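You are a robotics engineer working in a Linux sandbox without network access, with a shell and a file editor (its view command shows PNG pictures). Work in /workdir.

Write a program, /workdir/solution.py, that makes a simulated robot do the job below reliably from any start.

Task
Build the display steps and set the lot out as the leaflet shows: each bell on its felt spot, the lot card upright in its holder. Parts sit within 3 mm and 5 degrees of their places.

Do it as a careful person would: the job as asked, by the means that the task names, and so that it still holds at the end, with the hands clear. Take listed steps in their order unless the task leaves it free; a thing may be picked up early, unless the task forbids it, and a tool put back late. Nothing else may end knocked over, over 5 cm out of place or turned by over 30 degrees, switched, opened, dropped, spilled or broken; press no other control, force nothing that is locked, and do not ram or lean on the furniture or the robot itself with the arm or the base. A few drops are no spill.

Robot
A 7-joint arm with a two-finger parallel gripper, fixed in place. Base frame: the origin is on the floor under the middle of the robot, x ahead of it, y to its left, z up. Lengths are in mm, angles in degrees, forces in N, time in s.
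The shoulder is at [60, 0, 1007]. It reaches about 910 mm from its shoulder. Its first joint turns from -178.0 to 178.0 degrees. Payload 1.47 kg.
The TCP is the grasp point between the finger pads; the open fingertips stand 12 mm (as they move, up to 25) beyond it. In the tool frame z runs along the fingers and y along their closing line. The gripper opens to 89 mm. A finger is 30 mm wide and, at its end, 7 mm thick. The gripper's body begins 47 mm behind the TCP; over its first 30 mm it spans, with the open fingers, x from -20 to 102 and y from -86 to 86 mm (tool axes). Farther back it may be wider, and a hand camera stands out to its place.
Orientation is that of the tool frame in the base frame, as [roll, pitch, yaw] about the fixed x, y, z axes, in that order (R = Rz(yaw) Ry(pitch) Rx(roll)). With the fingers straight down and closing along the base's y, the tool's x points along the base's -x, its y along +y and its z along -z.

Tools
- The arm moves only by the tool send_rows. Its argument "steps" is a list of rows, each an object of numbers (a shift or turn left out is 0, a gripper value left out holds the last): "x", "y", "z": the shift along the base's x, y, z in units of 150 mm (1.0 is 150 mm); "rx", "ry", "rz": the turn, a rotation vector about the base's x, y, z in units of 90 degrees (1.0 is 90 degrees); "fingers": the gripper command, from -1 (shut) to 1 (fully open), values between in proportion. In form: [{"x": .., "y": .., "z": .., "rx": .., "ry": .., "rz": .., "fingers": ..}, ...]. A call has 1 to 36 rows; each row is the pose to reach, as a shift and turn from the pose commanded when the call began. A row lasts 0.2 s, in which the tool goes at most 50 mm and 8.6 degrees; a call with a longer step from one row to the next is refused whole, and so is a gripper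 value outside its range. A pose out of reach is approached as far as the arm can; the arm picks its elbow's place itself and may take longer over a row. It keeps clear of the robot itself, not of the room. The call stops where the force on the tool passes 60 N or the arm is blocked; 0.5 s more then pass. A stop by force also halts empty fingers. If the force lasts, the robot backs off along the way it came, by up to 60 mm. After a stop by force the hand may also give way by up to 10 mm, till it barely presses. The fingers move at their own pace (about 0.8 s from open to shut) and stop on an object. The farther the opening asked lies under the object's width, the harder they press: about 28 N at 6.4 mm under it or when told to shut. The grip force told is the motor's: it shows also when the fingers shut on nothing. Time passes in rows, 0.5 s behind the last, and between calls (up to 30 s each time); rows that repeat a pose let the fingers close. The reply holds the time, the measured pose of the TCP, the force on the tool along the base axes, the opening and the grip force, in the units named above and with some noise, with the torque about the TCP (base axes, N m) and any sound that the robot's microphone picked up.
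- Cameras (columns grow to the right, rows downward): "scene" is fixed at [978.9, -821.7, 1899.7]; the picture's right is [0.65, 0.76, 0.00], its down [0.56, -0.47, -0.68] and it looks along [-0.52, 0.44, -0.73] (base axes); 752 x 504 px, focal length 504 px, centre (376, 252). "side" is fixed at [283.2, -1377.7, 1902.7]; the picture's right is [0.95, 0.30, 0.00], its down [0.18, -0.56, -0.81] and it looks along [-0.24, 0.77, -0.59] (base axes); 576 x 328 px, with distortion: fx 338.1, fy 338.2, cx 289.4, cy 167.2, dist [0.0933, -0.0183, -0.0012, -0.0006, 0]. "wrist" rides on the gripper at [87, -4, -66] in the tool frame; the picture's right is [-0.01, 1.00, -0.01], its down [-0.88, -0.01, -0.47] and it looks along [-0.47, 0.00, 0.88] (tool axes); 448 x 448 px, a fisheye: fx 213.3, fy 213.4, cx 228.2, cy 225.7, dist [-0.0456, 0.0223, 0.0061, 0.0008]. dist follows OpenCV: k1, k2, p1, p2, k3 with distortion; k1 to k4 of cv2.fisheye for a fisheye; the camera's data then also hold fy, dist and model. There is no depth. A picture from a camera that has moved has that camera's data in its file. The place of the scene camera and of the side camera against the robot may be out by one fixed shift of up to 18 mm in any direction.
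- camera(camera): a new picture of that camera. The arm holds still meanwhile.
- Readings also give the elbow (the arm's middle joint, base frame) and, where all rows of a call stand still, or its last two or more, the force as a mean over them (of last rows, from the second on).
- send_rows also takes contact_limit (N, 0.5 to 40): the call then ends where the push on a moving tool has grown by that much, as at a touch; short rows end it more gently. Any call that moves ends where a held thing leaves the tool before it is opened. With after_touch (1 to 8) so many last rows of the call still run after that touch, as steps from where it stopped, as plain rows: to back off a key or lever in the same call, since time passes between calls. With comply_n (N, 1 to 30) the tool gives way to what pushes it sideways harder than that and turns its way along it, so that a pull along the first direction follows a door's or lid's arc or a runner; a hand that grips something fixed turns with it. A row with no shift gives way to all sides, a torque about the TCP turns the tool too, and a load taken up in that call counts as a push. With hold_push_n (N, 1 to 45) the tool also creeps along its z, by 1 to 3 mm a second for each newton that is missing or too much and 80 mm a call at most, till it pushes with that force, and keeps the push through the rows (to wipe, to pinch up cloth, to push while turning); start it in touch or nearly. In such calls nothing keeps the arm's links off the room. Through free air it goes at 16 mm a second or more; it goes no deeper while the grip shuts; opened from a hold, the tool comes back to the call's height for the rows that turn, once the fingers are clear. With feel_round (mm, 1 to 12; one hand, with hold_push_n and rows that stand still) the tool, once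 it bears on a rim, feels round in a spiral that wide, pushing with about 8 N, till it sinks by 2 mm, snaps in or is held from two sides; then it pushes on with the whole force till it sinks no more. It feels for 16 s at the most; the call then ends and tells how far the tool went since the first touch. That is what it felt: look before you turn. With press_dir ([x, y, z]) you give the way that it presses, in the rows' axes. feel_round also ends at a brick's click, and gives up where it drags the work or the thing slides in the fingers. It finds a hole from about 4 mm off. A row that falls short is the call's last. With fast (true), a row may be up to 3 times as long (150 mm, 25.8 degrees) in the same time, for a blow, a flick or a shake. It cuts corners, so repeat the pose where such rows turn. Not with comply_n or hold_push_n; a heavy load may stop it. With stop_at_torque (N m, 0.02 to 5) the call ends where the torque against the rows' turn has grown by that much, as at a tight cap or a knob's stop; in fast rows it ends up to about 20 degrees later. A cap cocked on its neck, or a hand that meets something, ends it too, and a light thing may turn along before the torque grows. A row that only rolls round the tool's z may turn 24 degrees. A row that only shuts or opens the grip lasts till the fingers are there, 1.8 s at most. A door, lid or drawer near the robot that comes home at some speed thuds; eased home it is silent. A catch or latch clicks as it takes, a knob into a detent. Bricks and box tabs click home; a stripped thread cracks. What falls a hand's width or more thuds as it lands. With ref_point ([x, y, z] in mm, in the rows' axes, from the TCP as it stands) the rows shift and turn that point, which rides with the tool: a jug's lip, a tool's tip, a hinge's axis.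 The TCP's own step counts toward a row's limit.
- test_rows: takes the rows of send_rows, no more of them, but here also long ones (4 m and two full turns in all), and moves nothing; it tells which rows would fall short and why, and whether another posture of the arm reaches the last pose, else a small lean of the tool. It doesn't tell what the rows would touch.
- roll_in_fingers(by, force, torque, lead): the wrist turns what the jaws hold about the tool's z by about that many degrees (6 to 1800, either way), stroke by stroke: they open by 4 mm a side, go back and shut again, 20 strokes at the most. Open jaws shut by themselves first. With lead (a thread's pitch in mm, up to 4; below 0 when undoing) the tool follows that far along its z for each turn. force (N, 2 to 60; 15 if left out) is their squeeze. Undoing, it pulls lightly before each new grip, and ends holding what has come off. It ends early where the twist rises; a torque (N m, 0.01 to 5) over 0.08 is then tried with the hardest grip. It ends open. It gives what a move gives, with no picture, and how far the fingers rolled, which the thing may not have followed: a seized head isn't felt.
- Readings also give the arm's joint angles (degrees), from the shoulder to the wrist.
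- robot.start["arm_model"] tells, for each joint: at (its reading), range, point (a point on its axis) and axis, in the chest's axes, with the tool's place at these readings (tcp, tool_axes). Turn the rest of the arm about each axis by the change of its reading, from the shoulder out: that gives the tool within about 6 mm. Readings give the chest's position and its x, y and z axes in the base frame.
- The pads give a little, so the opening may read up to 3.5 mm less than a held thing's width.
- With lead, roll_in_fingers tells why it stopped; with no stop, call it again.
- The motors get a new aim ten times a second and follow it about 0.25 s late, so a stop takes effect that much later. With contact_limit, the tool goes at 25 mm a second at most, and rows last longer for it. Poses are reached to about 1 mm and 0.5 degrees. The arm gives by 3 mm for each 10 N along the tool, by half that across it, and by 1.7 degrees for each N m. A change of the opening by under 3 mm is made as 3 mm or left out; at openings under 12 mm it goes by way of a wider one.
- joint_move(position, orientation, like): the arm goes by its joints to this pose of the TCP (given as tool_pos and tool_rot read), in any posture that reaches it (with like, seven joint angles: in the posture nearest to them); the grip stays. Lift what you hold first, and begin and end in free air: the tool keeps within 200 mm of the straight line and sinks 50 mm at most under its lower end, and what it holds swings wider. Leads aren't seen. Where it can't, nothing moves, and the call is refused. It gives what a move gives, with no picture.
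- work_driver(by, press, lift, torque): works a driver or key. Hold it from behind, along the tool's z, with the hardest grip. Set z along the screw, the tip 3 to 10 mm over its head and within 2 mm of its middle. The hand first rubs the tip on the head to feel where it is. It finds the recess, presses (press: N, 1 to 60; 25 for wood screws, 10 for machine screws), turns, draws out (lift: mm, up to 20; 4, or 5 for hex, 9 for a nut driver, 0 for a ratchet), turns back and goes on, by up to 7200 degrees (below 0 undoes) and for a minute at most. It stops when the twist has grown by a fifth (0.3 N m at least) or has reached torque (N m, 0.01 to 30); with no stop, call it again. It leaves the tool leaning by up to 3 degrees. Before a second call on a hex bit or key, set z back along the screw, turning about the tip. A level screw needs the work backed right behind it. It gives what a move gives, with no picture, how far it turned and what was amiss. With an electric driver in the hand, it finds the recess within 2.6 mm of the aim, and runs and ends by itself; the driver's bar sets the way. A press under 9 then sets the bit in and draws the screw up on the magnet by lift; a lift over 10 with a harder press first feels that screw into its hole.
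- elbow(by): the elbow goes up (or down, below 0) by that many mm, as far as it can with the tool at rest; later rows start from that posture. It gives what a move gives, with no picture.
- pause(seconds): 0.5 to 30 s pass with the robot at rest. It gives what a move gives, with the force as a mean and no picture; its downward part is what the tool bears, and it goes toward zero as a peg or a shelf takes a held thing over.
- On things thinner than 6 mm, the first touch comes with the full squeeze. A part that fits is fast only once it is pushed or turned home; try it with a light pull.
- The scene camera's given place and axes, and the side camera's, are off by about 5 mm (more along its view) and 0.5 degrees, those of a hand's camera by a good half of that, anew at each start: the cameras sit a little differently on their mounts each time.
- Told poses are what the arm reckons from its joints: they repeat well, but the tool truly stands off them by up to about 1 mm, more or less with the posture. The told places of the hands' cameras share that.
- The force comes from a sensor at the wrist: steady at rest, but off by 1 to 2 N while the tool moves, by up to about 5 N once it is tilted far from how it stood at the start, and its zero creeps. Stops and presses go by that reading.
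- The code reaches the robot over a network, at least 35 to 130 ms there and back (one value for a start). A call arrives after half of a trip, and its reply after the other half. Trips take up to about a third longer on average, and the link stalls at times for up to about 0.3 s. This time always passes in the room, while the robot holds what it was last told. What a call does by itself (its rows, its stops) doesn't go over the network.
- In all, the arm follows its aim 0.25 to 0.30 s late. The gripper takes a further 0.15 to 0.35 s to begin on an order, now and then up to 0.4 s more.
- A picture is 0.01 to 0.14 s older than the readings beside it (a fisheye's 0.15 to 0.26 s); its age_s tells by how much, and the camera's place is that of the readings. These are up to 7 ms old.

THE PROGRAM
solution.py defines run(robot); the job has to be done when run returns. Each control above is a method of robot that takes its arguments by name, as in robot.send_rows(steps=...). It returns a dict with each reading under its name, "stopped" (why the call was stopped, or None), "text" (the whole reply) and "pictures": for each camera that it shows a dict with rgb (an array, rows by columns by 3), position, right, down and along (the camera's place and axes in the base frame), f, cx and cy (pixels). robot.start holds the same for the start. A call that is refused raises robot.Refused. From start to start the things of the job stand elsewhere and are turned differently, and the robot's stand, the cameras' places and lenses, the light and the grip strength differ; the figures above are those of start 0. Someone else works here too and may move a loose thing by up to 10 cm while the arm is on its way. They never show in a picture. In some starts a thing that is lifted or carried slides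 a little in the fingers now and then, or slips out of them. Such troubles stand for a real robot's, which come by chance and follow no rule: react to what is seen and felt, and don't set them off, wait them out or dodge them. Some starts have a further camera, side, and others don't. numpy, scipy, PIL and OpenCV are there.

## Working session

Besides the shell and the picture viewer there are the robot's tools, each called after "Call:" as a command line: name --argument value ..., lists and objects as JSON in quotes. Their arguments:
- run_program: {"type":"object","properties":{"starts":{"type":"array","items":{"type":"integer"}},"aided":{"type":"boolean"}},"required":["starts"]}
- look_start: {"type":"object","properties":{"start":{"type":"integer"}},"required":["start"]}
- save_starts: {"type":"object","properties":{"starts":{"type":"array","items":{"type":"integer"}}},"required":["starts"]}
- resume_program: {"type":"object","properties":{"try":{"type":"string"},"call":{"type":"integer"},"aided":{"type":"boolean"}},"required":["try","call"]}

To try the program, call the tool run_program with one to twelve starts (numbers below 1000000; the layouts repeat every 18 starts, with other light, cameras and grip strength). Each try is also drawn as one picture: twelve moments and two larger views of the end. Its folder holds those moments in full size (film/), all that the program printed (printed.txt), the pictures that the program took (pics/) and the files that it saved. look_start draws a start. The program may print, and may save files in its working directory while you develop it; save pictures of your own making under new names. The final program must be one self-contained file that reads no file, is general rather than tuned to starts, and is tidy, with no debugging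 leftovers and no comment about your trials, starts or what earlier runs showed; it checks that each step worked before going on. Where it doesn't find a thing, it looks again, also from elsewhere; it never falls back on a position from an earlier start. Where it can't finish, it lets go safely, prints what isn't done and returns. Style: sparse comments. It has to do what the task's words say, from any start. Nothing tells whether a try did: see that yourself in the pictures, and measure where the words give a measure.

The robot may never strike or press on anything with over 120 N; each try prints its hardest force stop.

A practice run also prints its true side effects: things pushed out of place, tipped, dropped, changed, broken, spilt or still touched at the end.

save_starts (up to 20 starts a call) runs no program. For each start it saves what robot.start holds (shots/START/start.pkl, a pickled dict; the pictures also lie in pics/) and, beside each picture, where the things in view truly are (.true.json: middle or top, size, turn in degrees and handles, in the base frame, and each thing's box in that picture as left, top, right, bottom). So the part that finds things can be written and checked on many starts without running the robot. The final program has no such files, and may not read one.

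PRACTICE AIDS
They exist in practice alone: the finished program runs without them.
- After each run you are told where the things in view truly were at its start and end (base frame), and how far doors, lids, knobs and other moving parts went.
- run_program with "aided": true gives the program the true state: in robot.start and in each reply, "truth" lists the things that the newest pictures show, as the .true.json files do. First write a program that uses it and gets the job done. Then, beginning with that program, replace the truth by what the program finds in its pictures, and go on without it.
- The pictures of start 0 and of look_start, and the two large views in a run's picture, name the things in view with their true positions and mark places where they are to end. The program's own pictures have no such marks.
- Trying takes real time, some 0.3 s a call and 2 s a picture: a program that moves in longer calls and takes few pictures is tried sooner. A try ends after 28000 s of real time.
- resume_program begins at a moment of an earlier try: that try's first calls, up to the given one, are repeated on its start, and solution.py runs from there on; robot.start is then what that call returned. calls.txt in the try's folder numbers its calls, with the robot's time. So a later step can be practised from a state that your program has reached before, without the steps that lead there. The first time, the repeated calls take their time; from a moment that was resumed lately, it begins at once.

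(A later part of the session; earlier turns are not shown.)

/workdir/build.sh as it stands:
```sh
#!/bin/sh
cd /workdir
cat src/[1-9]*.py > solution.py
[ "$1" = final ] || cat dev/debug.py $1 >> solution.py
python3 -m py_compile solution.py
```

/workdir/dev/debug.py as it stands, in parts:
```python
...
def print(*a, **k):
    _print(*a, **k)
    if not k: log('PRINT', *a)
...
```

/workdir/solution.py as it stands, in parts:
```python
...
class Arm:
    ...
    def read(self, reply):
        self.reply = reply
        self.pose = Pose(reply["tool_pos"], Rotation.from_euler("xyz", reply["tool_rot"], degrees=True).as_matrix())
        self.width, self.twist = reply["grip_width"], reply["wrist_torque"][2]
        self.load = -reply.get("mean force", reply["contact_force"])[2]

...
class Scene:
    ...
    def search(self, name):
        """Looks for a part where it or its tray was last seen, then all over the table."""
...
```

```bash
cd /workdir; cat src/60_grasps.py src/70_eyes.py
```

```text
# ---------------------------------------------------------------- grasps

HOLDS = dict(  # y and z of the fingertips, side of the camera, width between the pads
    cheek=((38, 80, -90, 12), (38, 80, 90, 12), (56, 82, 0, 56), (56, 82, 180, 56)),
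    brace=((0, 28, 0, 6),), tread=((0, -5, 0, 52),), card=((0, 29, 0, 2),),
    knob=((0, 28.5, 0, 13.5),), enamel=((0, 38, 0, 11.5),), tall=((0, 52, 0, 13.5),))
LEANS = (0, 10, -10, 15, -15, 20, -20, 25, -25, 30, 35, 40)
FINGER = ((7, 0), (12, 17), (18, 39), (32, 48), (46, 58))  # thickness from a distance behind the tip on
STAND_UP = ((0, 85), (-8, 85), (8, 85), (0, 75), (-8, 75), (-8, 68))  # leans to take a fallen bell and to set it down
SIDEWAYS = (85, 75, 65, 55, 50)  # leans to stand a fallen cheek up
FLATWAYS = (  # leans and holds to carry it flat, by a tenon or by its top step
    ((90, -90, 70, -70), [(y, -20.5, side, 30) for y in (52, -58) for side in (0, 180)]),
    ((105, 120, 135), HOLDS["cheek"][2:]),
    ((130, -130), [(y, -15.5, side, 30) for y in (52, -58) for side in (0, 180)]))
PARKING = (26, 20, 0)  # where on the board it is left to be taken anew
BODY = (((-38, 0, -200), (40, 60, -47)), ((0, 0, -110), (110, 30, -52)), ((-55, 0, -300), (55, 60, -150)))
SLACK = dict(tread=7, card=14)  # of the open fingers
DEPTHS = dict(cheek=TENON, brace=BRACE[2], tread=11, card=BOARD["holder"][2])  # of the joints
JOINTS = dict(  # how high a part may be felt to stand when it is in, and its play along the pads
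    cheek=(4.5, 0.7), brace=(9, 1.1), tread=(4, 1.3))
SLIDE = dict(  # how freely a held part is refitted: along the pads and downward (mm), about the closing line (degrees)
    cheek=(0.3, 2, 2), brace=(1, 2, 0.15), tread=(1, 2, 2), card=(0, 0, 0))


def turns_of(kind):
    """The turns about its upright axis that leave a part looking the same."""
    return range(0, 360, 15) if kind in BELLS else (0,) if kind == "cheek" else (0, 180)


def alike(kind, pose):
    return [pose @ Pose(R=turn(Z * angle)) for angle in turns_of(kind)]


class Grasp:
    """The tool's pose in a part's frame."""

    def __init__(self, kind, hold, lean, scale):
        y, z, side, width = hold
        self.width, self.lean = width * scale, lean
        self.opening = self.width + SLACK.get(kind, 16)
        self.pad = Z * (fingertip(self.width) - 12)
        R = downward(side, lean)
        self.pose = Pose((0, y * scale, z * scale + (15 if abs(lean) > 60 else 12)) - R @ self.pad, R)
        if kind == "cheek" and abs(lean) > 45:  # the fingertips end at its far face
            self.pose += X * np.sign(R[0, 2]) * (CHEEK_X - np.abs(R[0]) @ (15, 0, 12))

    def frame(self, tool):
        """An upright frame between the pads, y along the closing line."""
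        return Pose(tool(self.pad), turn(Z * (azimuth(tool.R[:, 1]) - 90)))


def upward(tool):
    """The steepest way up between the pads."""
    return unit(Z - tool.R[:, 1] * tool.R[2, 1])


def clearance(tool, opening, things):
    """The least distance between the hand and the things; the board counts as a floor under the hand's body."""
    board, *others = things
    half, tip = opening / 2, fingertip(opening)
    hand = [((-15, 0, -47), (15, half + reach, tip - end)) for reach, end in FINGER]
    hand = np.array(hand + list(BODY))
    points = tool.inv(np.vstack([thing.points for thing in others]))[:, None]
    points[..., 1] = np.abs(points[..., 1])
    corners = [corner for (x0, _, z0), (x1, y, z1) in BODY for corner in itertools.product((x0, x1), (-y, y), (z0, z1))]
    height = tool(corners)[:, 2].min() - board.points[:, 2].max()
    return min(height, np.linalg.norm(points - np.clip(points, hand[:, 0], hand[:, 1]), axis=2).min())


# ---------------------------------------------------------------- the table

class Scene:
    """What the hand camera has found out about the table."""

    def __init__(self, robot, arm):
        self.robot, self.arm, self.kin = robot, arm, arm.kin
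        self.mount = Pose()
        self.camera = arm.pose.inv(robot.start["pictures"]["wrist"]["position"])
        self.board = self.scale = self.plan = self.white = None
        self.things, self.last_seen, self.trays = [], {}, {}

    def loose(self, name=None):
        return [t for t in self.things if t.kind in HOLDS and t not in self.board.riders and name in (None, t.name)]

    def lacks(self, name):
        return sum(t.name == name for t in self.things) < COUNTS.get(name, 1)

    def forget(self, thing):
        self.things.remove(thing)
        self.last_seen[thing.name] = thing.pose.p

    def over_board(self, thing):
        return np.abs(self.board.pose.inv(thing.pose.p)[:2]).max() < BOARD["half_y"] * self.scale

    def levels(self, kind):
        """The heights that a part may stand on, the usual one first and the board's last."""
        usual = (-1.8, -9.6) if kind == "tread" else (-9.6,)
        return self.board.pose.p[2] + np.array([*usual, -BOARD["thick"], 0]) * self.scale

    # -------- moving and looking

    def travel(self, goal, *then, load=None):
        """Goes to a pose, or to a place above it, over the top of all that is near the way."""
        arm, kin = self.arm, self.kin
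        ends = [(kin.bearing(p), np.linalg.norm((p - kin.shoulder)[:2])) for p in (arm.aim.p, goal.p)]
        way = np.array([kin.shoulder + heading(bearing) * radius for bearing, radius in np.linspace(*ends, 12)])
        hang = -min((arm.pose.inv(load.points) @ end.R[2]).min() for end in (arm.aim, goal)) if load else 0
        margin, width = (90, 330) if min(arm.aim.tilt, goal.tilt) < 120 else (35, 150)
        height = -np.inf
        for points in (t.points for t in self.things if t is not load and t.kind != "leaflet"):
            if np.linalg.norm((points[:, None] - way)[..., :2], axis=2).min() < width:
                height = max(height, points[:, 2].max() + margin + max(hang, 30))
        if arm.aim.p[2] < height - 5:
            arm.move(kin.within_reach(arm.aim + Z * (height - arm.aim.p[2])))
        arm.swing(kin.within_reach(goal + Z * max(0, height - goal.p[2])), goal, *then)

    def look(self):
        self.arm.rest()
        picture = self.robot.camera(camera="wrist")["pictures"]["wrist"]
        return View(picture, self.arm.pose, self.arm.width, self.mount)

    def look_from(self, eye, side, lean):
        R = downward(side, lean)
        goal = self.kin.within_reach(Pose(eye - R @ self.camera, R))
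        while self.things and clearance(goal, OPEN, self.things) < 30:
            goal = self.kin.within_reach(goal + Z * 15)
        self.travel(goal)
        self.arm.move(goal)
        return self.look()

    def overview(self, bearings=(0, 30, 60)):
        return [self.look_from(self.kin.shoulder + heading(b) * 500 + Z * 190, b, 25) for b in bearings]

    def look_around(self, centre, height, radius=70, phase=0):
        bearing = self.kin.bearing(centre)
        middle = np.r_[centre[:2], self.board.pose.p[2] + height] - heading(bearing) * 25
        return [self.look_from(middle + heading(bearing + phase + a) * radius, bearing, 22) for a in (-110, 0, 110)]

    # -------- the first look

    def survey(self):
        self.arm.grip(OPEN)
        for bearings in ((0, 30, 60), (50, 25, -10), (0, -30, -60), (60, 90, 120)):
            views = self.overview(bearings)
            if self.measure_board(views):
                break
        else:
            raise Trouble("the board was not found")
        self.read_leaflet(views)
        area = Map(views, self.board.pose.p, 600, 2.5)
        for kind in ("cheek", "tread", "tall"):
            self.spot(kind, area)
        for tray, kinds in (("bells", BELLS), ("treads", ["tread"])):
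            places = [t.pose.p for t in self.things if t.kind in kinds]
            if places:
                self.trays[tray] = np.median(places, 0)
        if "bells" in self.trays:
            views = self.look_around(self.trays["bells"], 260)
            self.things = [t for t in self.things if t.kind not in BELLS]
            self.spot("tall", Map(views, self.trays["bells"], 240, 1.5))

    def measure_board(self, views):
        """Finds the board, and calibrates the camera and the kit's scale on it."""
        self.mount.p, self.mount.R = np.zeros(3), np.eye(3)
        self.board, self.scale = find_board(views)
        if self.board.support < 0.5:
            return False
        centre = self.board.pose.p
        bearing = self.kin.bearing(centre)
        close = [self.look_from(centre + heading(bearing + side) * out + Z * height, bearing + side, lean)
                 for side, lean, out, height in ((-120, 0, 80, 200), (-80, 35, -30, 200), (0, -15, 110, 170),
                                                 (0, 20, 0, 200), (80, 35, -30, 200), (120, 0, 80, 200))]
        self.scale = calibrate(self.board, self.scale, views + close, (8, 6, 4, 3, 2, 2, 2))
        return min(support(self.board, [view]) for view in close) > 0.55

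    def read_leaflet(self, views):
        centre = self.board.pose.p
        for back, height in ((170, 230), (140, 200), (200, 260)):
            leaflet = find_leaflet(views, centre, centre[2] - BOARD["thick"] * self.scale)
            front = azimuth(leaflet.pose.R[:, 2])
            self.things = [self.board, leaflet]
            views = views + [self.look_from(leaflet.pose.p + heading(front) * back + Z * height, front + 180, 35)]
            fit(leaflet, views, LEVEL, (), (4, 3, 2))
            plan = Thing("plan", leaflet_shape(plan_only=True), leaflet.pose)
            if fit(plan, views[-1:], (2, 2, 2, 0, 0, 0), (), (3, 2, 2)) > 0.7:
                self.plan, self.white, misfit = read_plan(views[-1], plan)
                if misfit < 0.35:
                    return
        raise Trouble("the leaflet could not be read")

    # -------- keeping track

    def in_sight(self, thing, views):
        """Whether at least two of the views show most of a thing's upper part."""
        points, others = thing.points, [t for t in self.things if t is not thing]
        points = points[points[:, 2] >= points[:, 2].mean()]
        return sum((v.shows(points) & ~covered(v.pose.p, points, others)).mean() > 0.55 for v in views) >= 2

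    def has_room(self, thing):
        middle = thing.points.mean(0)
        return np.linalg.norm((middle - self.kin.shoulder)[:2]) < 880 and all(
            np.linalg.norm(t.points.mean(0) - middle) > 20 and np.linalg.norm(t.points - middle, axis=1).min() > 10
            for t in self.things)

    def spot(self, kind, area):
        """Adds the parts of a kind (for a bell, all bells) that are missing and show in an area."""
        levels = self.levels(kind)
        if kind in BELLS:
            names = [name for row in self.plan for name in row if self.lacks(name)]
            floors = [(area, levels[0])] + [(Map(area.views, t.pose.p, 130, 1.5), t.points[:, 2].max())
                                            for t in self.board.riders if t.kind == "tread"]
            found = [bell for kind, floor in itertools.product(sorted({name.split()[1] for name in names}), floors)
                     for bell in bell_candidates(Bell(kind, self.scale), *floor, self.things, bool(self.last_seen))]
            found = name_bells(names, filter(self.has_room, found), area.views, self.things, self.white)
        else:
            yaws = np.arange(0, 360 / len(turns_of(kind)), dict(brace=1.5, tread=2).get(kind, 3))
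            shape = shape_of(kind, self.scale)
            found = list(find(kind, shape, area, levels[0], yaws, 25 if kind == "card" else 8, self.things))
            if kind in TUMBLES and kind in self.last_seen:
                found += find_tumbled(kind, shape, Map(area.views, self.last_seen[kind], 260, 2.5), levels, self.things)
        for thing in sorted(found, key=lambda t: -t.support):
            if self.lacks(thing.name) and self.has_room(thing) and self.in_sight(thing, area.views):
                if not (thing.fallen or thing.askew) and thing.foot < levels.max():
                    settle(thing, levels[-1:] if self.over_board(thing) else levels[:-1], area.views, self.things)
                if thing.support > (0.4 if kind in BELLS else 0.56):
                    self.things.append(thing)

    def search(self, name):
        """Looks for a part where it or its tray was last seen, then all over the table."""
        kind = name.split()[-1]
        tray = self.trays.get("bells" if kind in (*BELLS, "cheek") else "treads", self.board.pose.p)
        centre = self.last_seen.get(name, tray)
        self.arm.grip(OPEN)
        for centre, height, phase in ((centre, 260, 0), (None, 0, 0), (tray, 290, 60), (centre, 220, 180)):
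            gone = []
            if centre is None:
                area = Map(self.overview(), self.board.pose.p, 600, 2.5)
            else:
                area = Map(self.look_around(centre, height, phase=phase), centre, 260, 1.5)
                gone = [t for t in self.loose() if self.in_sight(t, area.views)
                        and support(t, area.views, self.things) < (0.2 if t.kind in BELLS else 0.4)]
            for thing in gone:
                self.forget(thing)
            for wanted in [name] + [t.name for t in gone]:
                if self.lacks(wanted):
                    self.spot(wanted.split()[-1], area)
            if not self.lacks(name):
                return
        if not self.loose(name):
            raise Missing(f"the {name} was not found")

    def confirm(self, thing, views):
        """Refits a thing near its known place. False if the newest view does not show it there."""
        before, tried = thing.pose, []
        freedom = LOOSE if thing.askew else (30, 30, 0.1, 0, 0, 20)
        for reaches in ((3, 2, 2), (8, 6, 4, 3, 2, 2)):
            thing.move_to(before)
            tried.append((fit(thing, views, freedom, self.things, reaches), thing.pose))
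        thing.move_to(best(tried)[1])
        thing.support = support(thing, views[-1:], self.things)
        if not thing.seen:
            thing.move_to(before)
        return thing.seen

    def lean_of(self, card, seat, views):
        """Fits the card as it may lean in its slot."""
        pivot, tried = seat + Z * 5, []
        for lean in (-6, -3, 0, 3, 6):
            card.pose = pivot @ Pose(R=turn(X * lean)) @ pivot.inv @ seat
            tried.append((fit(card, views, (1, 0.2, 0, 5, 0, 0.2), self.things, (3, 2, 2), pivot), card.pose))
        card.support, card.pose = best(tried)
        return card.pose.tilt

    def follow_board(self, view):
        """Refits the board with all that is on it; finds it anew if it has been moved."""
        if self.confirm(self.board, [view]):
            return
        before, tried = self.board.pose, []
        area = Map([view], before.p, 280, 2)
        for pose in area.candidates(self.board.shape, before.p[2], before.yaw + np.arange(-60, 61, 2), 8):
            self.board.move_to(pose)
            if self.confirm(self.board, [view]):
                tried.append((self.board.support, self.board.pose))
        self.board.move_to(best(tried)[1] if tried else before)
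        if not tried:
            raise Trouble("the board is not where it was")
```

```bash
cd /workdir; cat src/80_job.py src/90_run.py
```

```text
# ---------------------------------------------------------------- the job

class Step:
    def __init__(self, name, seat):
        self.name, self.seat = name, seat
        self.part = None  # set once it is done


class Job:
    def __init__(self, robot):
        self.arm = Arm(robot)
        self.kin = self.arm.kin
        self.scene = Scene(robot, self.arm)
        self.steps = []
        self.part = self.grasp = self.origin = None  # what the hand holds, how, and where it came from
        self.taken = self.held = None  # its pose in the tool frame, at first and now
        self.parking = None

    def list_steps(self):
        """Each part with its pose on the board, in the leaflet's order."""
        rows = [(y + CHEEK_Y, z - TENON) for y, z in zip(DOWELS, STEPS)]
        steps = [("cheek", (x, CHEEK_Y, -TENON)) for x in (-SPAN, SPAN)]
        steps += [("brace", (0, CHEEK_Y + np.mean(NOTCH[:2]), rows[2][1] - BRACE[2]))]
        steps += [("tread", (0, y, z)) for y, z in rows]
        for (y, z), names in list(zip(rows, self.scene.plan))[::-1]:
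            steps += [(name, (k * FELT[0], y, z + TREAD[2] + FELT[2])) for k, name in zip((-1, 0, 1), names)]
        steps += [("card", (0, BOARD["holder_y"], 0))]
        return [Step(name, Pose(np.array(place) * self.scene.scale)) for name, place in steps]

    # -------- choosing a grasp

    def above(self, tool, rise):
        return self.kin.within_reach(tool + upward(tool) * rise)

    def best_pose(self, part, poses, grasp):
        """The pose of the part at which the hand has most room and reach, or None."""
        others = [t for t in self.scene.things if t is not part]
        options = []
        for pose in poses:
            tool = pose @ grasp.pose
            room = clearance(tool + upward(tool) * (18 if part.kind == "tread" else 0), grasp.opening, others)
            twist = abs(wrap(azimuth(tool.R[:, 0]) - self.kin.bearing(tool.p)))
            if room > 2:
                options.append((min(room, 20) - twist / 40, pose, tool))
        for _, pose, tool in sorted(options, key=lambda option: -option[0]):
            raised = tool + (Z * 100 - heading(self.kin.bearing(tool.p)) * 24)
            if self.kin.posture(raised, tool + Z * 40, tool) is not None:
                return pose
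        return None

    def ways(self, part, seat):
        """Ways to move a part, the simplest first: leans to take it and to set it down, holds, and poses to end in."""
        kind, board, scale = part.kind, self.scene.board.pose, self.scene.scale
        if kind in BELLS and part.fallen:  # it is set down tilted and rights itself
            yield np.add(STAND_UP, (part.pose.tilt, 0)), HOLDS[kind], alike(kind, board @ seat)
        else:
            yield zip(LEANS, LEANS), HOLDS[kind], alike(kind, board @ seat)
        if kind == "cheek":
            spots = [board @ Pose(np.array(PARKING) * scale, turn(Z * angle)) for angle in range(0, 360, 15)]
            leans = sorted(SIDEWAYS, key=lambda lean: abs(lean - part.pose.tilt))
            yield zip(leans, leans), HOLDS[kind][2:], spots
            if part.fallen:
                flat = Pose(Z * CHEEK_X * scale, turn(Y * np.copysign(90, -part.pose.R[2, 0]))) @ Pose((0, -10, -50))
                for leans, holds in FLATWAYS:
                    yield zip(leans, leans), holds, [spot @ flat for spot in spots]

    def choose_grasps(self, part, seat):
        """How to take a part, how to set it down, and where to park it if it cannot go straight to its seat."""
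        poses = [part.pose] if part.fallen else alike(part.kind, part.pose)
        for detour, (pairs, holds, ends) in enumerate(self.ways(part, seat)):
            for leans, hold in itertools.product(pairs, holds):
                first, last = (Grasp(part.kind, hold, lean, self.scene.scale) for lean in leans)
                start = self.best_pose(part, poses, first)
                end = start and self.best_pose(part, ends, last)
                if end:
                    part.pose = start
                    return first, last, end if detour else None
        return None

    # -------- picking up

    def pick(self, step):
        scene = self.scene
        if scene.lacks(step.name):
            scene.search(step.name)
        for part in sorted(scene.loose(step.name), key=lambda t: (
                not (t.askew or scene.over_board(t)), -round(t.pose.tilt), np.linalg.norm(t.pose.p - self.kin.shoulder))):
            choice = self.choose_grasps(part, step.seat)
            if choice:
                break
        try:
            if not choice:
                raise Trouble(f"there is no way to grip the {part.name}")
            grasp, self.grasp, self.parking = choice
            tare = self.take(part, grasp)
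        except Trouble:
            scene.forget(part)
            raise
        self.part, self.origin = part, self.parking or part.pose
        self.taken = self.held = self.arm.pose.inv @ part.pose @ Pose(R=turn(Y * (self.grasp.lean - grasp.lean)))
        self.lift(tare + (1.3 if part.kind == "card" else 3))

    def lift(self, limit):
        """Draws the part out of its tray, unless the tray comes along."""
        arm, part, tool = self.arm, self.part, self.arm.aim
        arm.move(tool + Z * 20, step=10)
        if arm.load > limit:
            arm.rest()
        if arm.load > limit:
            arm.move(tool, step=4)
            self.part = None
            self.let_go()
            raise Trouble(f"the {part.name} was stuck in its rack")
        arm.move(tool + Z * 30, tool + Z * 40, self.above(tool, 100), step=20)

    def take(self, part, grasp):
        """Closes the fingers on a part. Tells the load that the empty hand read."""
        scene, arm = self.scene, self.arm
        scene.travel(self.above(part.pose @ grasp.pose, 110), part.pose @ grasp.pose)
        arm.grip(grasp.opening)
        views = []
        for rise in (110, 45):
            arm.move(self.above(part.pose @ grasp.pose, rise), step=20)
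            views.append(scene.look())
            if not scene.confirm(part, views):
                raise Trouble(f"the {part.name} is not where it was")
        tool, tare = part.pose @ grasp.pose + -arm.lag, arm.load
        up = upward(tool)
        arm.move(tool + up * 40)
        if not arm.move(tool + up * (14 if part.fallen or part.askew else 8), step=5, contact_limit=6):
            raise Trouble(f"the fingers met something above the {part.name}")
        if part.kind == "tread":  # the gaps beside it only take fingers that are nearly shut
            self.sink(tool + up * 8)
            arm.grip(grasp.width + 1)
        if not self.sink(tool) and part.kind == "tread" and not part.askew:
            part.pose = part.pose + self.make_room(tool)
        idle = arm.twist
        arm.grip(0)
        arm.rest()
        if abs(arm.width - grasp.width) > min(3, 0.6 * grasp.width):
            arm.grip(grasp.opening)
            raise Trouble(f"the fingers missed the {part.name}")
        for _ in range(6):
            if part.kind == "card" and abs(arm.twist - idle) > 0.05:  # twisted, it would jam in its rack
                arm.move(arm.aim.turned(Z * np.copysign(0.7, arm.twist - idle), grasp.pad))
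        frame = grasp.frame(arm.pose)
        if part.kind in BELLS:
            part.pose = part.pose + frame.R @ Y * -frame.inv(part.pose.p)[1]
        else:
            fit(part, [scene.look()], (0.5, 1, 0, 0, 0, 0.5), scene.things, frame=frame)
        return tare

    def sink(self, tool):
        """Brings the open fingers down to a pose, or to just above what stops them."""
        reached = self.arm.move(tool, step=2, contact_limit=6)
        if not reached:
            self.arm.move(Pose(self.arm.pose.p + upward(tool), tool.R))
        return reached

    def make_room(self, tool):
        """Nudges the tread between the fingers aside so that they can sink beside it. Tells the shift."""
        arm, shift = self.arm, np.zeros(3)
        step = tool.R[:, 1] * np.copysign(4, (self.scene.trays.get("treads", tool.p) - tool.p) @ tool.R[:, 1])
        for _ in range(2):
            shift, height = shift + step, arm.aim.p[2]
            arm.move(tool + (shift + Z * (height - tool.p[2])), step=2, contact_limit=6)
            if self.sink(tool + shift):
                break
            if arm.aim.p[2] > height - 1:
                step = step * -1.8
        return shift

    # -------- setting down

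    @property
    def holding(self):
        return self.part is not None and self.arm.width > 0.5 * self.grasp.width

    def sight(self):
        """Measures the held part, which may have slid, in a new view."""
        part, view = self.part, self.scene.look()
        if not self.holding:
            raise Trouble("the part slipped out of the fingers")
        part.pose = view.tool @ self.held
        if part.kind in SLIDE:
            frame, tried = self.grasp.frame(view.tool), []
            along, down, about = SLIDE[part.kind]
            sag = 2 if part.kind == "cheek" and self.grasp.width > 20 else 0
            tilts = [0 * Y, 3 * Y, -3 * Y] + [3 * X, -3 * X] * bool(sag)
            starts = [frame @ Pose(-Z * drop, turn(tilt)) @ frame.inv @ view.tool @ self.taken
                      for drop, tilt in itertools.product((0, 3.5, 7), tilts)]
            for k, part.pose in enumerate(starts[:None if down else 1] + [part.pose]):
                score = fit(part, [view], (along, 0.5, down, sag, about, 0.3), self.scene.things, frame=frame)
                tried.append((score + 0.04 * (k == 0), part.pose))
            part.support, part.pose = best(tried)
            self.held = view.tool.inv @ part.pose
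        return view

    def goal(self, seat):
        return self.scene.board.pose @ seat @ self.held.inv

    def place(self, step):
        scene, arm, part = self.scene, self.arm, self.part
        turned = self.best_pose(part, alike(part.kind, scene.board.pose @ step.seat), self.grasp)
        if turned is None:
            raise Trouble(f"the place of the {part.name} is out of reach")
        seat = scene.board.pose.inv @ turned
        depth = DEPTHS.get(part.kind, 0) * scene.scale
        part.pose = arm.pose @ self.held
        scene.travel(self.above(self.goal(seat), depth + 60), self.goal(seat), load=part)
        scene.follow_board(self.sight())
        arm.move(self.above(self.goal(seat), arm.aim.p[2] - self.goal(seat).p[2]))
        arm.move(self.goal(seat) + Z * (depth + 20), step=15)
        before = scene.board.pose
        scene.follow_board(self.sight())
        if np.linalg.norm(scene.board.pose.p - before.p) > 8:
            raise Trouble("the board has been moved")
        if part.kind in JOINTS:
            self.insert(seat, depth)
        elif part.kind == "card":
            self.slot_in(seat, depth)
        elif not -6 < self.lower(self.goal(seat) + -arm.lag) < 15:
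            raise Trouble(f"the {part.name} did not come to stand on its felt")
        tool, step.part, self.part = arm.aim, part, None
        part.pose, part.askew = scene.board.pose @ step.seat, False
        scene.board.riders.append(part)
        for attempt in range(6):
            if attempt:
                self.set_right(part, seat, tool)
            self.let_go()
            views = [scene.look()]
            scene.confirm(scene.board, views)
            if self.sits_well(step, views, close=True):
                return
            if part.kind in JOINTS or not part.seen:
                break
        self.inspect([step])

    def let_go(self):
        arm = self.arm
        for gap in (5.5, 6.3):  # a card is first given just the room to settle on its edge
            if arm.width < 3.5:
                arm.grip(gap)
                arm.rest()
        arm.grip(self.grasp.opening)
        arm.move(self.above(arm.aim, 25), self.above(arm.aim, 60), step=12)

    def set_right(self, part, seat, tool):
        """Grips a part again: the pads set a leaning card upright, and a bell is shifted onto its felt."""
        arm, error = self.arm, np.zeros(3)
        if part.kind in BELLS:
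            tool = self.scene.board.pose @ seat @ self.grasp.pose
            error = (part.pose.p - self.scene.board.pose(seat.p)) * [1, 1, 0]
        arm.move(tool + (error + Z * 50), tool + (error + Z * 40), step=10)
        tool = tool + -arm.lag
        if not arm.move(tool + error, step=5, contact_limit=6):
            return
        arm.grip(0)
        if part.kind in BELLS:
            arm.move(tool + (error + Z * 4), tool + Z * 6, step=3)
            self.lower(tool)

    def lower(self, aim, step=2.0):
        """Slides over to above an aim and goes down till it touches. Tells how far above the aim that is."""
        arm = self.arm
        arm.move(aim + Z * (arm.pose.p[2] - aim.p[2] - 0.5), step=1)
        arm.move(aim + Z * -8, step=step, contact_limit=4)
        return arm.pose.p[2] - aim.p[2]

    def insert(self, seat, depth):
        """Lowers a part into its joints; where it lands on their rim, slides it about till it sinks."""
        arm, part = self.arm, self.part
        allowance, play = JOINTS[part.kind]
        for i in (0, 0, 1, -1, 2, -2, 3, -3):
            along, across, _ = self.grasp.frame(self.goal(seat)).R.T
            aim = self.goal(seat) + along * i * play
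            if not arm.move(aim + Z * (depth + 18), aim + Z * (depth + 6), step=5, contact_limit=4):
                raise Trouble(f"something is in the way of the {part.name}")
            aim = aim + -arm.lag
            if any(self.lower(aim + across * j * 0.6) < allowance for j in (0, 1, -1, 2, -2, 3, -3)):
                arm.move(arm.aim + Z * -10, step=2, contact_limit=6)
                self.scene.follow_board(self.sight())
                if part.pose.p[2] - self.scene.board.pose(seat.p)[2] < allowance + 2.5:
                    return
            arm.move(arm.aim + Z * (aim.p[2] + depth + 20 - arm.aim.p[2]), step=8)
            self.scene.follow_board(self.sight())
        raise Trouble(f"the {part.name} did not go in")

    def slot_in(self, seat, depth):
        """Feels the card into its slot by one corner, draws that to the slot's end and turns the card level."""
        arm, goal = self.arm, self.goal(seat)
        for side in (1, -1):
            along, across, _ = self.grasp.frame(goal).R.T * side
            corner = goal.inv(self.scene.board.pose(seat.p) + along * CARD[0] * self.scene.scale)
            aim = goal.turned(across * 14, corner) + along * -8
            if self.kin.posture(aim + Z * (depth + 18), aim) is not None:
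                break
        arm.move(aim + (Z * (depth + 18) - across * 3), step=8)
        rim = self.lower(aim + across * -3, step=1.2)
        if not any(self.lower(aim + across * j, step=1.2) < rim - 3.5 for j in np.arange(-1.5, 3.1, 0.5)):
            raise Trouble("the card did not find its slot")
        aim = Pose(arm.pose.p + Z * 1.5, aim.R)
        arm.move(aim)
        arm.move(aim + along * 15, step=0.7, contact_limit=2.5)
        aim = Pose(arm.pose.p - along * 0.7, aim.R)
        arm.move(aim)
        end = aim.inv(aim(corner) + turn(across * 14) @ Z * (depth - 1.5))
        arm.send([aim.turned(across * -angle, end) for angle in range(1, 15)], contact_limit=4)
        arm.move(arm.aim + Z * -depth, step=1.2, contact_limit=4)

    # -------- checking

    def sits_well(self, step, views, close):
        """Whether a part is in its place; a close look from just above it allows a stricter test."""
        part, target = step.part, self.scene.board.pose @ step.seat
        if part.kind == "card":
            lean = self.scene.lean_of(part, target, views)
            return part.seen and (lean < 3.5 or not close)
        seen = self.scene.confirm(part, views)
        error = target.inv @ part.pose
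        return seen and np.linalg.norm(error.p[:2]) < (1.5 if close else 2.4) and (part.kind in BELLS or abs(error.yaw) < 3)

    def inspect(self, steps):
        """Looks at the stand from three sides and reopens the steps whose part is not in its place."""
        scene = self.scene
        self.arm.grip(OPEN)
        views = scene.look_around(scene.board.pose(np.mean([step.seat.p for step in steps], 0)), 300, radius=100)
        scene.confirm(scene.board, views)
        for step in steps:
            part = step.part
            part.pose = scene.board.pose @ step.seat
            views.sort(key=lambda view: len(visible_edges(view, part, scene.things)[0]))
            if not self.sits_well(step, views, close=False):
                step.part = None
                scene.board.riders.remove(part)

    def recover(self):
        """Gets the hand clear after a mishap, and notes a part that has slipped out."""
        self.arm.rest()
        if self.part and not self.holding:
            self.part.pose = self.arm.pose @ self.held
            self.scene.forget(self.part)
            self.arm.grip(self.grasp.opening)
            self.part = None
        if self.scene.things and clearance(self.arm.aim, OPEN, [t for t in self.scene.things if t is not self.part]) < 120:
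            self.arm.move(self.above(self.arm.aim, 35), self.above(self.arm.aim, 70), step=12)

    def put_back(self):
        arm, part = self.arm, self.part
        tool, part.pose = self.origin @ self.held.inv, arm.pose @ self.held
        self.scene.travel(self.above(tool, 100), tool, load=part)
        arm.move(self.above(tool, 100))
        self.sight()
        tool = self.origin @ self.held.inv
        if arm.move(tool + Z * 40, tool + Z * 8, step=5, contact_limit=6):
            arm.move(tool + Z * -6, step=1.5, contact_limit=4)
        part.pose, part.askew, self.part = self.origin, part.askew and not self.parking, None
        self.let_go()

    def carry_out(self, step):
        for _ in range(8):
            try:
                if self.part is None:
                    self.pick(step)
                if self.parking:
                    self.put_back()
                else:
                    self.place(step)
            except Trouble as trouble:
                print(f"Setting the {step.name}: {trouble}.")
                self.recover()
                if isinstance(trouble, Missing):
                    break
            if step.part:
                return
        if self.part:
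            self.put_back()

    def run(self):
        self.scene.survey()
        self.steps = self.list_steps()
        for _ in range(3):
            for step in self.steps:
                if step.part is None:
                    self.carry_out(step)
                if step.part is None and step.name in JOINTS:
                    raise Trouble(f"the {step.name} could not be set in its place")
            self.inspect([step for step in self.steps if step.part and step.name not in ("cheek", "brace")])
            if all(step.part for step in self.steps):
                return
        raise Trouble("not all of the lot could be set out")

    def withdraw(self):
        self.recover()
        if self.part:
            self.put_back()


def run(robot):
    job = Job(robot)
    try:
        job.run()
        print("The steps are built and the lot is set out.")
    except Trouble as trouble:
        left = [step.name for step in job.steps if step.part is None]
        print(f"Stopped because {trouble}. Not done: {', '.join(left) or 'all of it'}.")
    try:
        job.withdraw()
    except Trouble as trouble:
        print(f"The hand could not be taken clear: {trouble}.")
```

```bash
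cd /workdir; ./build.sh final; cat > dev/lint.py <<'EOF'
import ast, re, sys, collections
src = open('/workdir/solution.py').read()
tree = ast.parse(src)
names = collections.Counter()
for n in ast.walk(tree):
    if isinstance(n, ast.Name) and isinstance(n.ctx, ast.Load): names[n.id] += 1
    if isinstance(n, ast.Attribute) and isinstance(n.ctx, ast.Load): names[n.attr] += 1
for n in ast.walk(tree):
    if isinstance(n, (ast.FunctionDef, ast.ClassDef)) and not names[n.name] and not n.name.startswith('__'):
        print('unused def', n.name, n.lineno)
    if isinstance(n, ast.Attribute) and isinstance(n.ctx, ast.Store) and not names[n.attr]:
        print('unused attr', n.attr, n.lineno)
for n in tree.body:
    if isinstance(n, ast.Assign):
        for t in ast.walk(n.targets[0]):
            if isinstance(t, ast.Name) and not names[t.id]: print('unused global', t.id)
for f in ast.walk(tree):
    if isinstance(f, ast.FunctionDef):
        loads = {n.id for n in ast.walk(f) if isinstance(n, ast.Name) and isinstance(n.ctx, ast.Load)}
        stores = {n.id for n in ast.walk(f) if isinstance(n, ast.Name) and isinstance(n.ctx, ast.Store)}
        args = {a.arg for a in f.args.args}
        for s in (stores | args) - loads - {'_', 'self'}: print('unused local', f.name, s)
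for k, line in enumerate(src.splitlines(), 1):
    if len(line) > 125: print('long', k, len(line))
print(len(src.splitlines()), 'lines')
for k, line in enumerate(src.splitlines(), 1):
    if re.search(r'open\(|pickle|truth|import os|np\.save|imwrite', line): print('!!', k, line)
EOF
python3 dev/lint.py; grep -n "#" solution.py | wc -l; cat dev/debug.py
```

```text
unused def rays 536
unused local seen_from focal
long 613 127
long 825 127
1614 lines
49


# ---- dev only
import pickle, sys, time, traceback
np.set_printoptions(precision=2, suppress=True, linewidth=200)
_LOG = []; _STATE = {}
def log(*a):
    t = _STATE['arm'].reply.get('time_s', 0) if 'arm' in _STATE else 0
    with open('log.txt', 'a') as f:
        print('%6.1f c%d' % (t, _STATE.get('calls', 0)), *[('%.2f' % x if isinstance(x, float) else x) for x in a], file=f)
_look = Scene.look
def look(self):
    v = _look(self); n = _STATE['n'] = _STATE.get('n', -1) + 1; v.n = n; job = _STATE.get('job')
    pickle.dump(dict(pic=_STATE['pic'], tool=(v.tool.p, v.tool.R), width=v.width, mount=(self.mount.p, self.mount.R), scale=getattr(self, 'scale', 1),
        things=[(t.name, t.pose.p, t.pose.R, t in self.board.riders) for t in self.things], truth=_STATE.get('truth'), white=getattr(self, 'white', None), plan=self.plan, trays=self.trays,
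        held=job and job.part and (self.things.index(job.part), job.held.p, job.held.R), call=_STATE.get('calls')), open('v%03d.pkl' % n, 'wb'))
    return v
Scene.look = look
_confirm = Scene.confirm
def confirm(self, thing, views, *a, **k):
    b = thing.pose; r = _confirm(self, thing, views, *a, **k)
    log('  confirm v%d' % views[-1].n, thing.name, r, thing.support, thing.pose.p - b.p, wrap(thing.pose.yaw - b.yaw)); return r
Scene.confirm = confirm
_spot = Scene.spot
def spot(self, kind, area, *a, **k):
    n = len(self.things); r = _spot(self, kind, area, *a, **k)
    log('spot v%d' % area.views[-1].n, kind, *['%s %.2f %s %d' % (t.name, t.support, t.pose.p.round(), t.pose.tilt) + '*' * bool(t.askew) for t in self.things[n:]]); return r
Scene.spot = spot
_sight = Job.sight
def sight(self, *a, **k):
    p = self.part
    try: return _sight(self, *a, **k)
    finally:
        f = self.grasp.frame(self.arm.pose); c = f.inv @ self.arm.pose @ self.held @ self.taken.inv @ self.arm.pose.inv @ f
        log('  held v%d' % _STATE['n'], p.name, p.support, c.p.round(1), turn_of(c.R).round(1), 'w', self.arm.width, 'lag', self.arm.lag[:2], 'SLID' * bool(c.p[2] < -2.2 or abs(turn_of(c.R)[1]) > 1.8))
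Job.sight = sight
_take = Job.take
def take(self, part, grasp):
    r = _take(self, part, grasp)
    log('pick', part.name, 'w', self.arm.width - grasp.width, 'lean %.0f side %.0f' % (180 - grasp.pose.tilt, azimuth(grasp.pose.R[:, 0])), (self.arm.pose.inv @ part.pose @ grasp.pose).p.round(1))
    return r
Job.take = take
_move = Arm.move
def move(self, *goals, **k):
    r = _move(self, *goals, **k); job = _STATE['job']
    if 'contact_limit' in k and (job.part or not r): log('touch', job.part and job.part.name, (self.pose.p - goals[-1].p).round(1), 'free' * r)
    return r
Arm.move = move
_sits = Job.sits_well
def sits(self, step, views, close):
    r = _sits(self, step, views, close); e = (self.scene.board.pose @ step.seat).inv @ step.part.pose
    log('sits%d' % len(views), step.name, r, step.part.support, e.p.round(1), e.tilt); return r
Job.sits_well = sits
_print = print
def print(*a, **k):
    _print(*a, **k)
    if not k: log('PRINT', *a)
_init = Job.__init__
def init(self, robot):
    _init(self, robot); _STATE['job'] = self; _STATE['arm'] = self.arm
Job.__init__ = init
class _Spy:
    def __init__(self, robot): self._r = robot
    def __getattr__(self, n):
        f = getattr(self._r, n)
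        if n in ('start', 'Refused'): return f
        def g(**k):
            _STATE['calls'] = _STATE.get('calls', 0) + 1
            r = f(**k)
            if n == 'camera': _STATE['pic'] = r['pictures'].get('wrist'); _STATE['truth'] = r.get('truth')
            with open('replies.txt', 'a') as o: print(_STATE['calls'], n, {a: b for a, b in k.items() if a not in ('steps', 'like', 'position', 'orientation')}, ' | '.join(l for l in r['text'].splitlines() if not l.startswith(('chest', 'elbow'))), file=o)
            if r['stopped'] and 'contact_limit' not in k: log('STOPPED', r['stopped'])
            for l in r['text'].splitlines():
                if 'sound' in l or 'heard' in l or 'out of reach' in l: log('TEXT', l[:150])
            return r
        return g
_run = run
def run(robot):
    t0 = time.process_time(); _STATE.clear()
    try: _run(_Spy(robot))
    except Exception: log(traceback.format_exc()); print(traceback.format_exc()[-400:])
    log('cpu', time.process_time() - t0)
```

```bash
cd /workdir; ls runs/021_start46/pics | tail -8; cat dev/rep.py; tail -30 runs/021_start46/log.txt
```

```text
635_wrist.json
635_wrist.png
642_wrist.json
642_wrist.png
647_wrist.json
647_wrist.png
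652_wrist.json
652_wrist.png
import sys,glob,re,collections,numpy as np
run=int(sys.argv[1])
for d in sorted(glob.glob(f'/workdir/runs/{run:03d}_start*'),key=lambda d:int(d.split('start')[1])):
    L=open(d+'/log.txt').read().splitlines(); hops=[]; notes=[]; worst=(0,''); low=(9,''); slid=[]
    for l in L:
        w=l.split()
        if len(w)<3: continue
        vec=[np.array(x.split(),float) for x in re.findall(r'\[([-\d. e]+)\]',l)]
        if w[2]=='pick': hops.append([l.split('pick ')[1].split(' w ')[0].split()[-1][:2],0])
        if w[2]=='touch' and w[3]!='None' and hops: hops[-1][1]+=1
        if w[2]=='touch' and w[3]=='None' and vec[0][2]>9.5: notes.append(f'{w[1]} bump{vec[0][2]}')
        if 'SLID' in l and hops and len(hops[-1])==2: hops[-1].append('s')
        if w[2]=='sits3': worst=max(worst,(round(float(np.hypot(*vec[0][:2])),1),' '.join(w[3:5])))
        if w[2]=='confirm' and 'True' in w and 'nickel' not in l: low=min(low,(float(w[w.index('True')+1]),' '.join(w[3:w.index('True')])))
        if w[2] in('PRINT','TEXT','STOPPED','Traceback') and 'are built' not in l and 'left the tool' not in l: notes.append(' '.join(w[1:2]+w[3:])[:110].replace('Trying again: ',''))
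        if w[2]=='sits1' and 'False' in w and hops: hops[-1].append('n')
        if w[2].startswith('sits') and 'False' in w and (w[2]=='sits3' or float(w[w.index('False')+1])<.5): notes.append(' '.join(w[1:]))
    print(d.split('start')[1],'OK' if any('are built' in l for l in L) else 'FAIL',' '.join(''.join(map(str,h)) for h in hops if h[1:]!=[1+(h[0] in('ch','br','tr'))]),'| worst',*worst,'| low',*low,*['\n     '+n for n in notes[:int(sys.argv[2]) if len(sys.argv)>2 else 8]])
 831.5 c586   confirm v111 board True 0.73 [-0.4  -0.28  0.16] 0.07
 831.5 c586 sits1 card True 0.85 [0.4 0.3 0. ] 3.08
 849.2 c602   confirm v114 board True 0.78 [ 0.07  0.07 -0.21] -0.10
 849.2 c602   confirm v114 tread True 0.78 [ 0.39  0.11 -0.01] -0.07
 849.2 c602 sits3 tread True 0.78 [-0.4 -0.  -0. ] 0.00
 849.2 c602   confirm v113 tread True 0.83 [-0.22 -0.05 -0.02] 0.15
 849.2 c602 sits3 tread True 0.83 [ 0.2  0.  -0. ] 0.00
 849.2 c602   confirm v114 tread True 0.83 [-0.02 -0.07 -0.07] -0.20
 849.2 c602 sits3 tread True 0.83 [ 0.   0.1 -0.1] 0.00
 849.2 c602   confirm v113 nickel tall True 0.63 [-0.38 -0.83 -0.  ] 0.01
 849.2 c602 sits3 nickel tall True 0.63 [ 0.5  0.7 -0. ] 0.00
 849.2 c602   confirm v114 copper tall True 0.90 [-0.45 -0.58 -0.  ] 0.00
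 849.2 c602 sits3 copper tall True 0.90 [ 0.5  0.5 -0. ] 0.00
 849.2 c602   confirm v114 brass tall True 0.85 [-0.48 -0.06  0.01] 0.00
 849.2 c602 sits3 brass tall True 0.85 [ 0.5 -0.   0. ] 0.00
 849.2 c602   confirm v114 blue enamel True 0.86 [ 0.71  0.29 -0.04] -0.00
 849.2 c602 sits3 blue enamel True 0.86 [-0.7 -0.2 -0. ] 0.00
 849.2 c602   confirm v114 red enamel True 0.81 [ 0.26 -0.36 -0.04] -0.00
 849.2 c602 sits3 red enamel True 0.81 [-0.2  0.4 -0. ] 0.00
 849.2 c602   confirm v114 green enamel True 0.74 [ 1.06 -1.21 -0.01] -0.00
 849.2 c602 sits3 green enamel True 0.74 [-0.8  1.4 -0. ] 0.00
 849.2 c602   confirm v113 brass knob True 0.69 [ 0.51  0.26 -0.01] -0.00
 849.2 c602 sits3 brass knob True 0.69 [-0.5 -0.2 -0. ] 0.00
 849.2 c602   confirm v113 nickel knob True 0.65 [ 0.57 -0.67 -0.  ] 0.00
 849.2 c602 sits3 nickel knob True 0.65 [-0.4  0.8 -0. ] 0.00
 849.2 c602   confirm v114 copper knob True 0.85 [0.84 0.   0.  ] 0.00
 849.2 c602 sits3 copper knob True 0.85 [-0.8  0.1  0. ] 0.00
 849.2 c602 sits3 card True 0.73 [-0.  -0.1  0. ] 0.66
 849.2 c602 PRINT The steps are built and the lot is set out.
 856.0 c604 cpu 88.32
```

```bash
cd /workdir; sed -n '536,542p;613p;825p' solution.py; grep -n "rays" src/*.py dev/debug.py; ls runs/021_start46/pics | head -40; cat runs/021_start46/pics/652_wrist.json; head -40 runs/021_start46/calls.txt
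```

```text
    def rays(self, pixels):
        flat = (np.asarray(pixels, float) - self.centre) / self.focal
        bent = angle = np.linalg.norm(flat, axis=-1, keepdims=True)
        for _ in range(10):
            angle = bent / np.polyval(self.lens, angle ** 2)
        return np.concatenate([unit(flat) * np.sin(angle), np.cos(angle)], -1) @ self.pose.R.T

        step = np.linalg.solve(jacobian.T @ (jacobian * weight[:, None]) + hold, jacobian.T @ (weight * offsets) - hold @ gone)
ROWS = (("knob", ("brass", "nickel", "copper")), ("enamel", ("blue", "red", "green")), ("tall", ("brass", "nickel", "copper")))
src/40_vision.py:33:    def rays(self, pixels):
src/70_eyes.py:11:        self.things, self.last_seen, self.trays = [], {}, {}
src/70_eyes.py:87:                self.trays[tray] = np.median(places, 0)
src/70_eyes.py:88:        if "bells" in self.trays:
src/70_eyes.py:89:            views = self.look_around(self.trays["bells"], 260)
src/70_eyes.py:91:            self.spot("tall", Map(views, self.trays["bells"], 240, 1.5))
src/70_eyes.py:162:        tray = self.trays.get("bells" if kind in (*BELLS, "cheek") else "treads", self.board.pose.p)
src/80_job.py:163:        step = tool.R[:, 1] * np.copysign(4, (self.scene.trays.get("treads", tool.p) - tool.p) @ tool.R[:, 1])
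dev/debug.py:15:        things=[(t.name, t.pose.p, t.pose.R, t in self.board.riders) for t in self.things], truth=_STATE.get('truth'), white=getattr(self, 'white', None), plan=self.plan, trays=self.trays,
000_scene.json
000_scene.png
000_side.json
000_side.png
000_wrist.json
000_wrist.png
005_wrist.json
005_wrist.png
008_wrist.json
008_wrist.png
012_wrist.json
012_wrist.png
016_wrist.json
016_wrist.png
019_wrist.json
019_wrist.png
023_wrist.json
023_wrist.png
026_wrist.json
026_wrist.png
030_wrist.json
030_wrist.png
033_wrist.json
033_wrist.png
037_wrist.json
037_wrist.png
041_wrist.json
041_wrist.png
044_wrist.json
044_wrist.png
048_wrist.json
048_wrist.png
053_wrist.json
053_wrist.png
057_wrist.json
057_wrist.png
065_wrist.json
065_wrist.png
073_wrist.json
073_wrist.png
{"position": [476.7, 154.9, 1060.7], "right": [0.1949, -0.9789, -0.0616], "down": [-0.9734, -0.2007, 0.11], "along": [-0.12, 0.0385, -0.992], "f": 196.7, "cx": 217.3, "cy": 227.0, "fy": 196.9, "dist": [-0.0053, 0.0124, -0.0002, 0.0017], "model": "fisheye", "age_s": 0.168}1 0.9 s send_rows
2 4.5 s joint_move
3 5.6 s pause
4 5.7 s camera
5 8.0 s joint_move
6 9.2 s pause
7 9.3 s camera
8 10.8 s joint_move
9 11.9 s pause
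10 12.0 s camera
11 25.1 s joint_move
12 26.2 s pause
13 26.3 s camera
14 27.9 s joint_move
15 29.1 s pause
16 29.2 s camera
17 32.5 s joint_move
18 33.6 s pause
19 33.8 s camera
20 35.8 s joint_move
21 36.9 s pause
22 37.0 s camera
23 40.4 s joint_move
24 41.5 s pause
25 41.7 s camera
26 43.3 s joint_move
27 44.4 s pause
28 44.5 s camera
29 49.7 s joint_move
30 50.8 s pause
31 51.0 s camera
32 74.7 s joint_move
33 75.8 s pause
34 76.0 s camera
35 77.3 s joint_move
36 78.4 s pause
37 78.5 s camera
38 79.9 s joint_move
39 81.0 s pause
40 81.1 s camera
```

```bash
cd /workdir; cat dev/sub.py; cat runs/021_start49/printed.txt; grep -n "board" runs/021_start49/log.txt | awk '{print}' | python3 -c "
import sys,re,numpy as np
for l in sys.stdin:
    m=re.findall(r'\[([-\d. e]+)\]',l)
    if m:
        v=np.array(m[0].split(),float)
        if np.hypot(*v[:2])>1.2: print(l.rstrip())
"
```

```text
def sub(p,*pairs):
    p='/workdir/'+p; s=open(p).read()
    for a,b in pairs:
        assert a in s,(p,a)
        s=s.replace(a,b)
    open(p,'w').write(s)
def between(p,a,b,new):
    p='/workdir/'+p; s=open(p).read(); i=s.index(a); j=s.index(b,i) if b else len(s)
    open(p,'w').write(s[:i]+new+s[j:])
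Setting the cheek: the part slipped out of the fingers.
Setting the tread: the part slipped out of the fingers.
Setting the tread: the fingers missed the tread.
Setting the tread: the part slipped out of the fingers.
The steps are built and the lot is set out.
84: 554.2 c312   confirm v65 board True 0.72 [ 2.77 -3.62  0.05] -0.14
```

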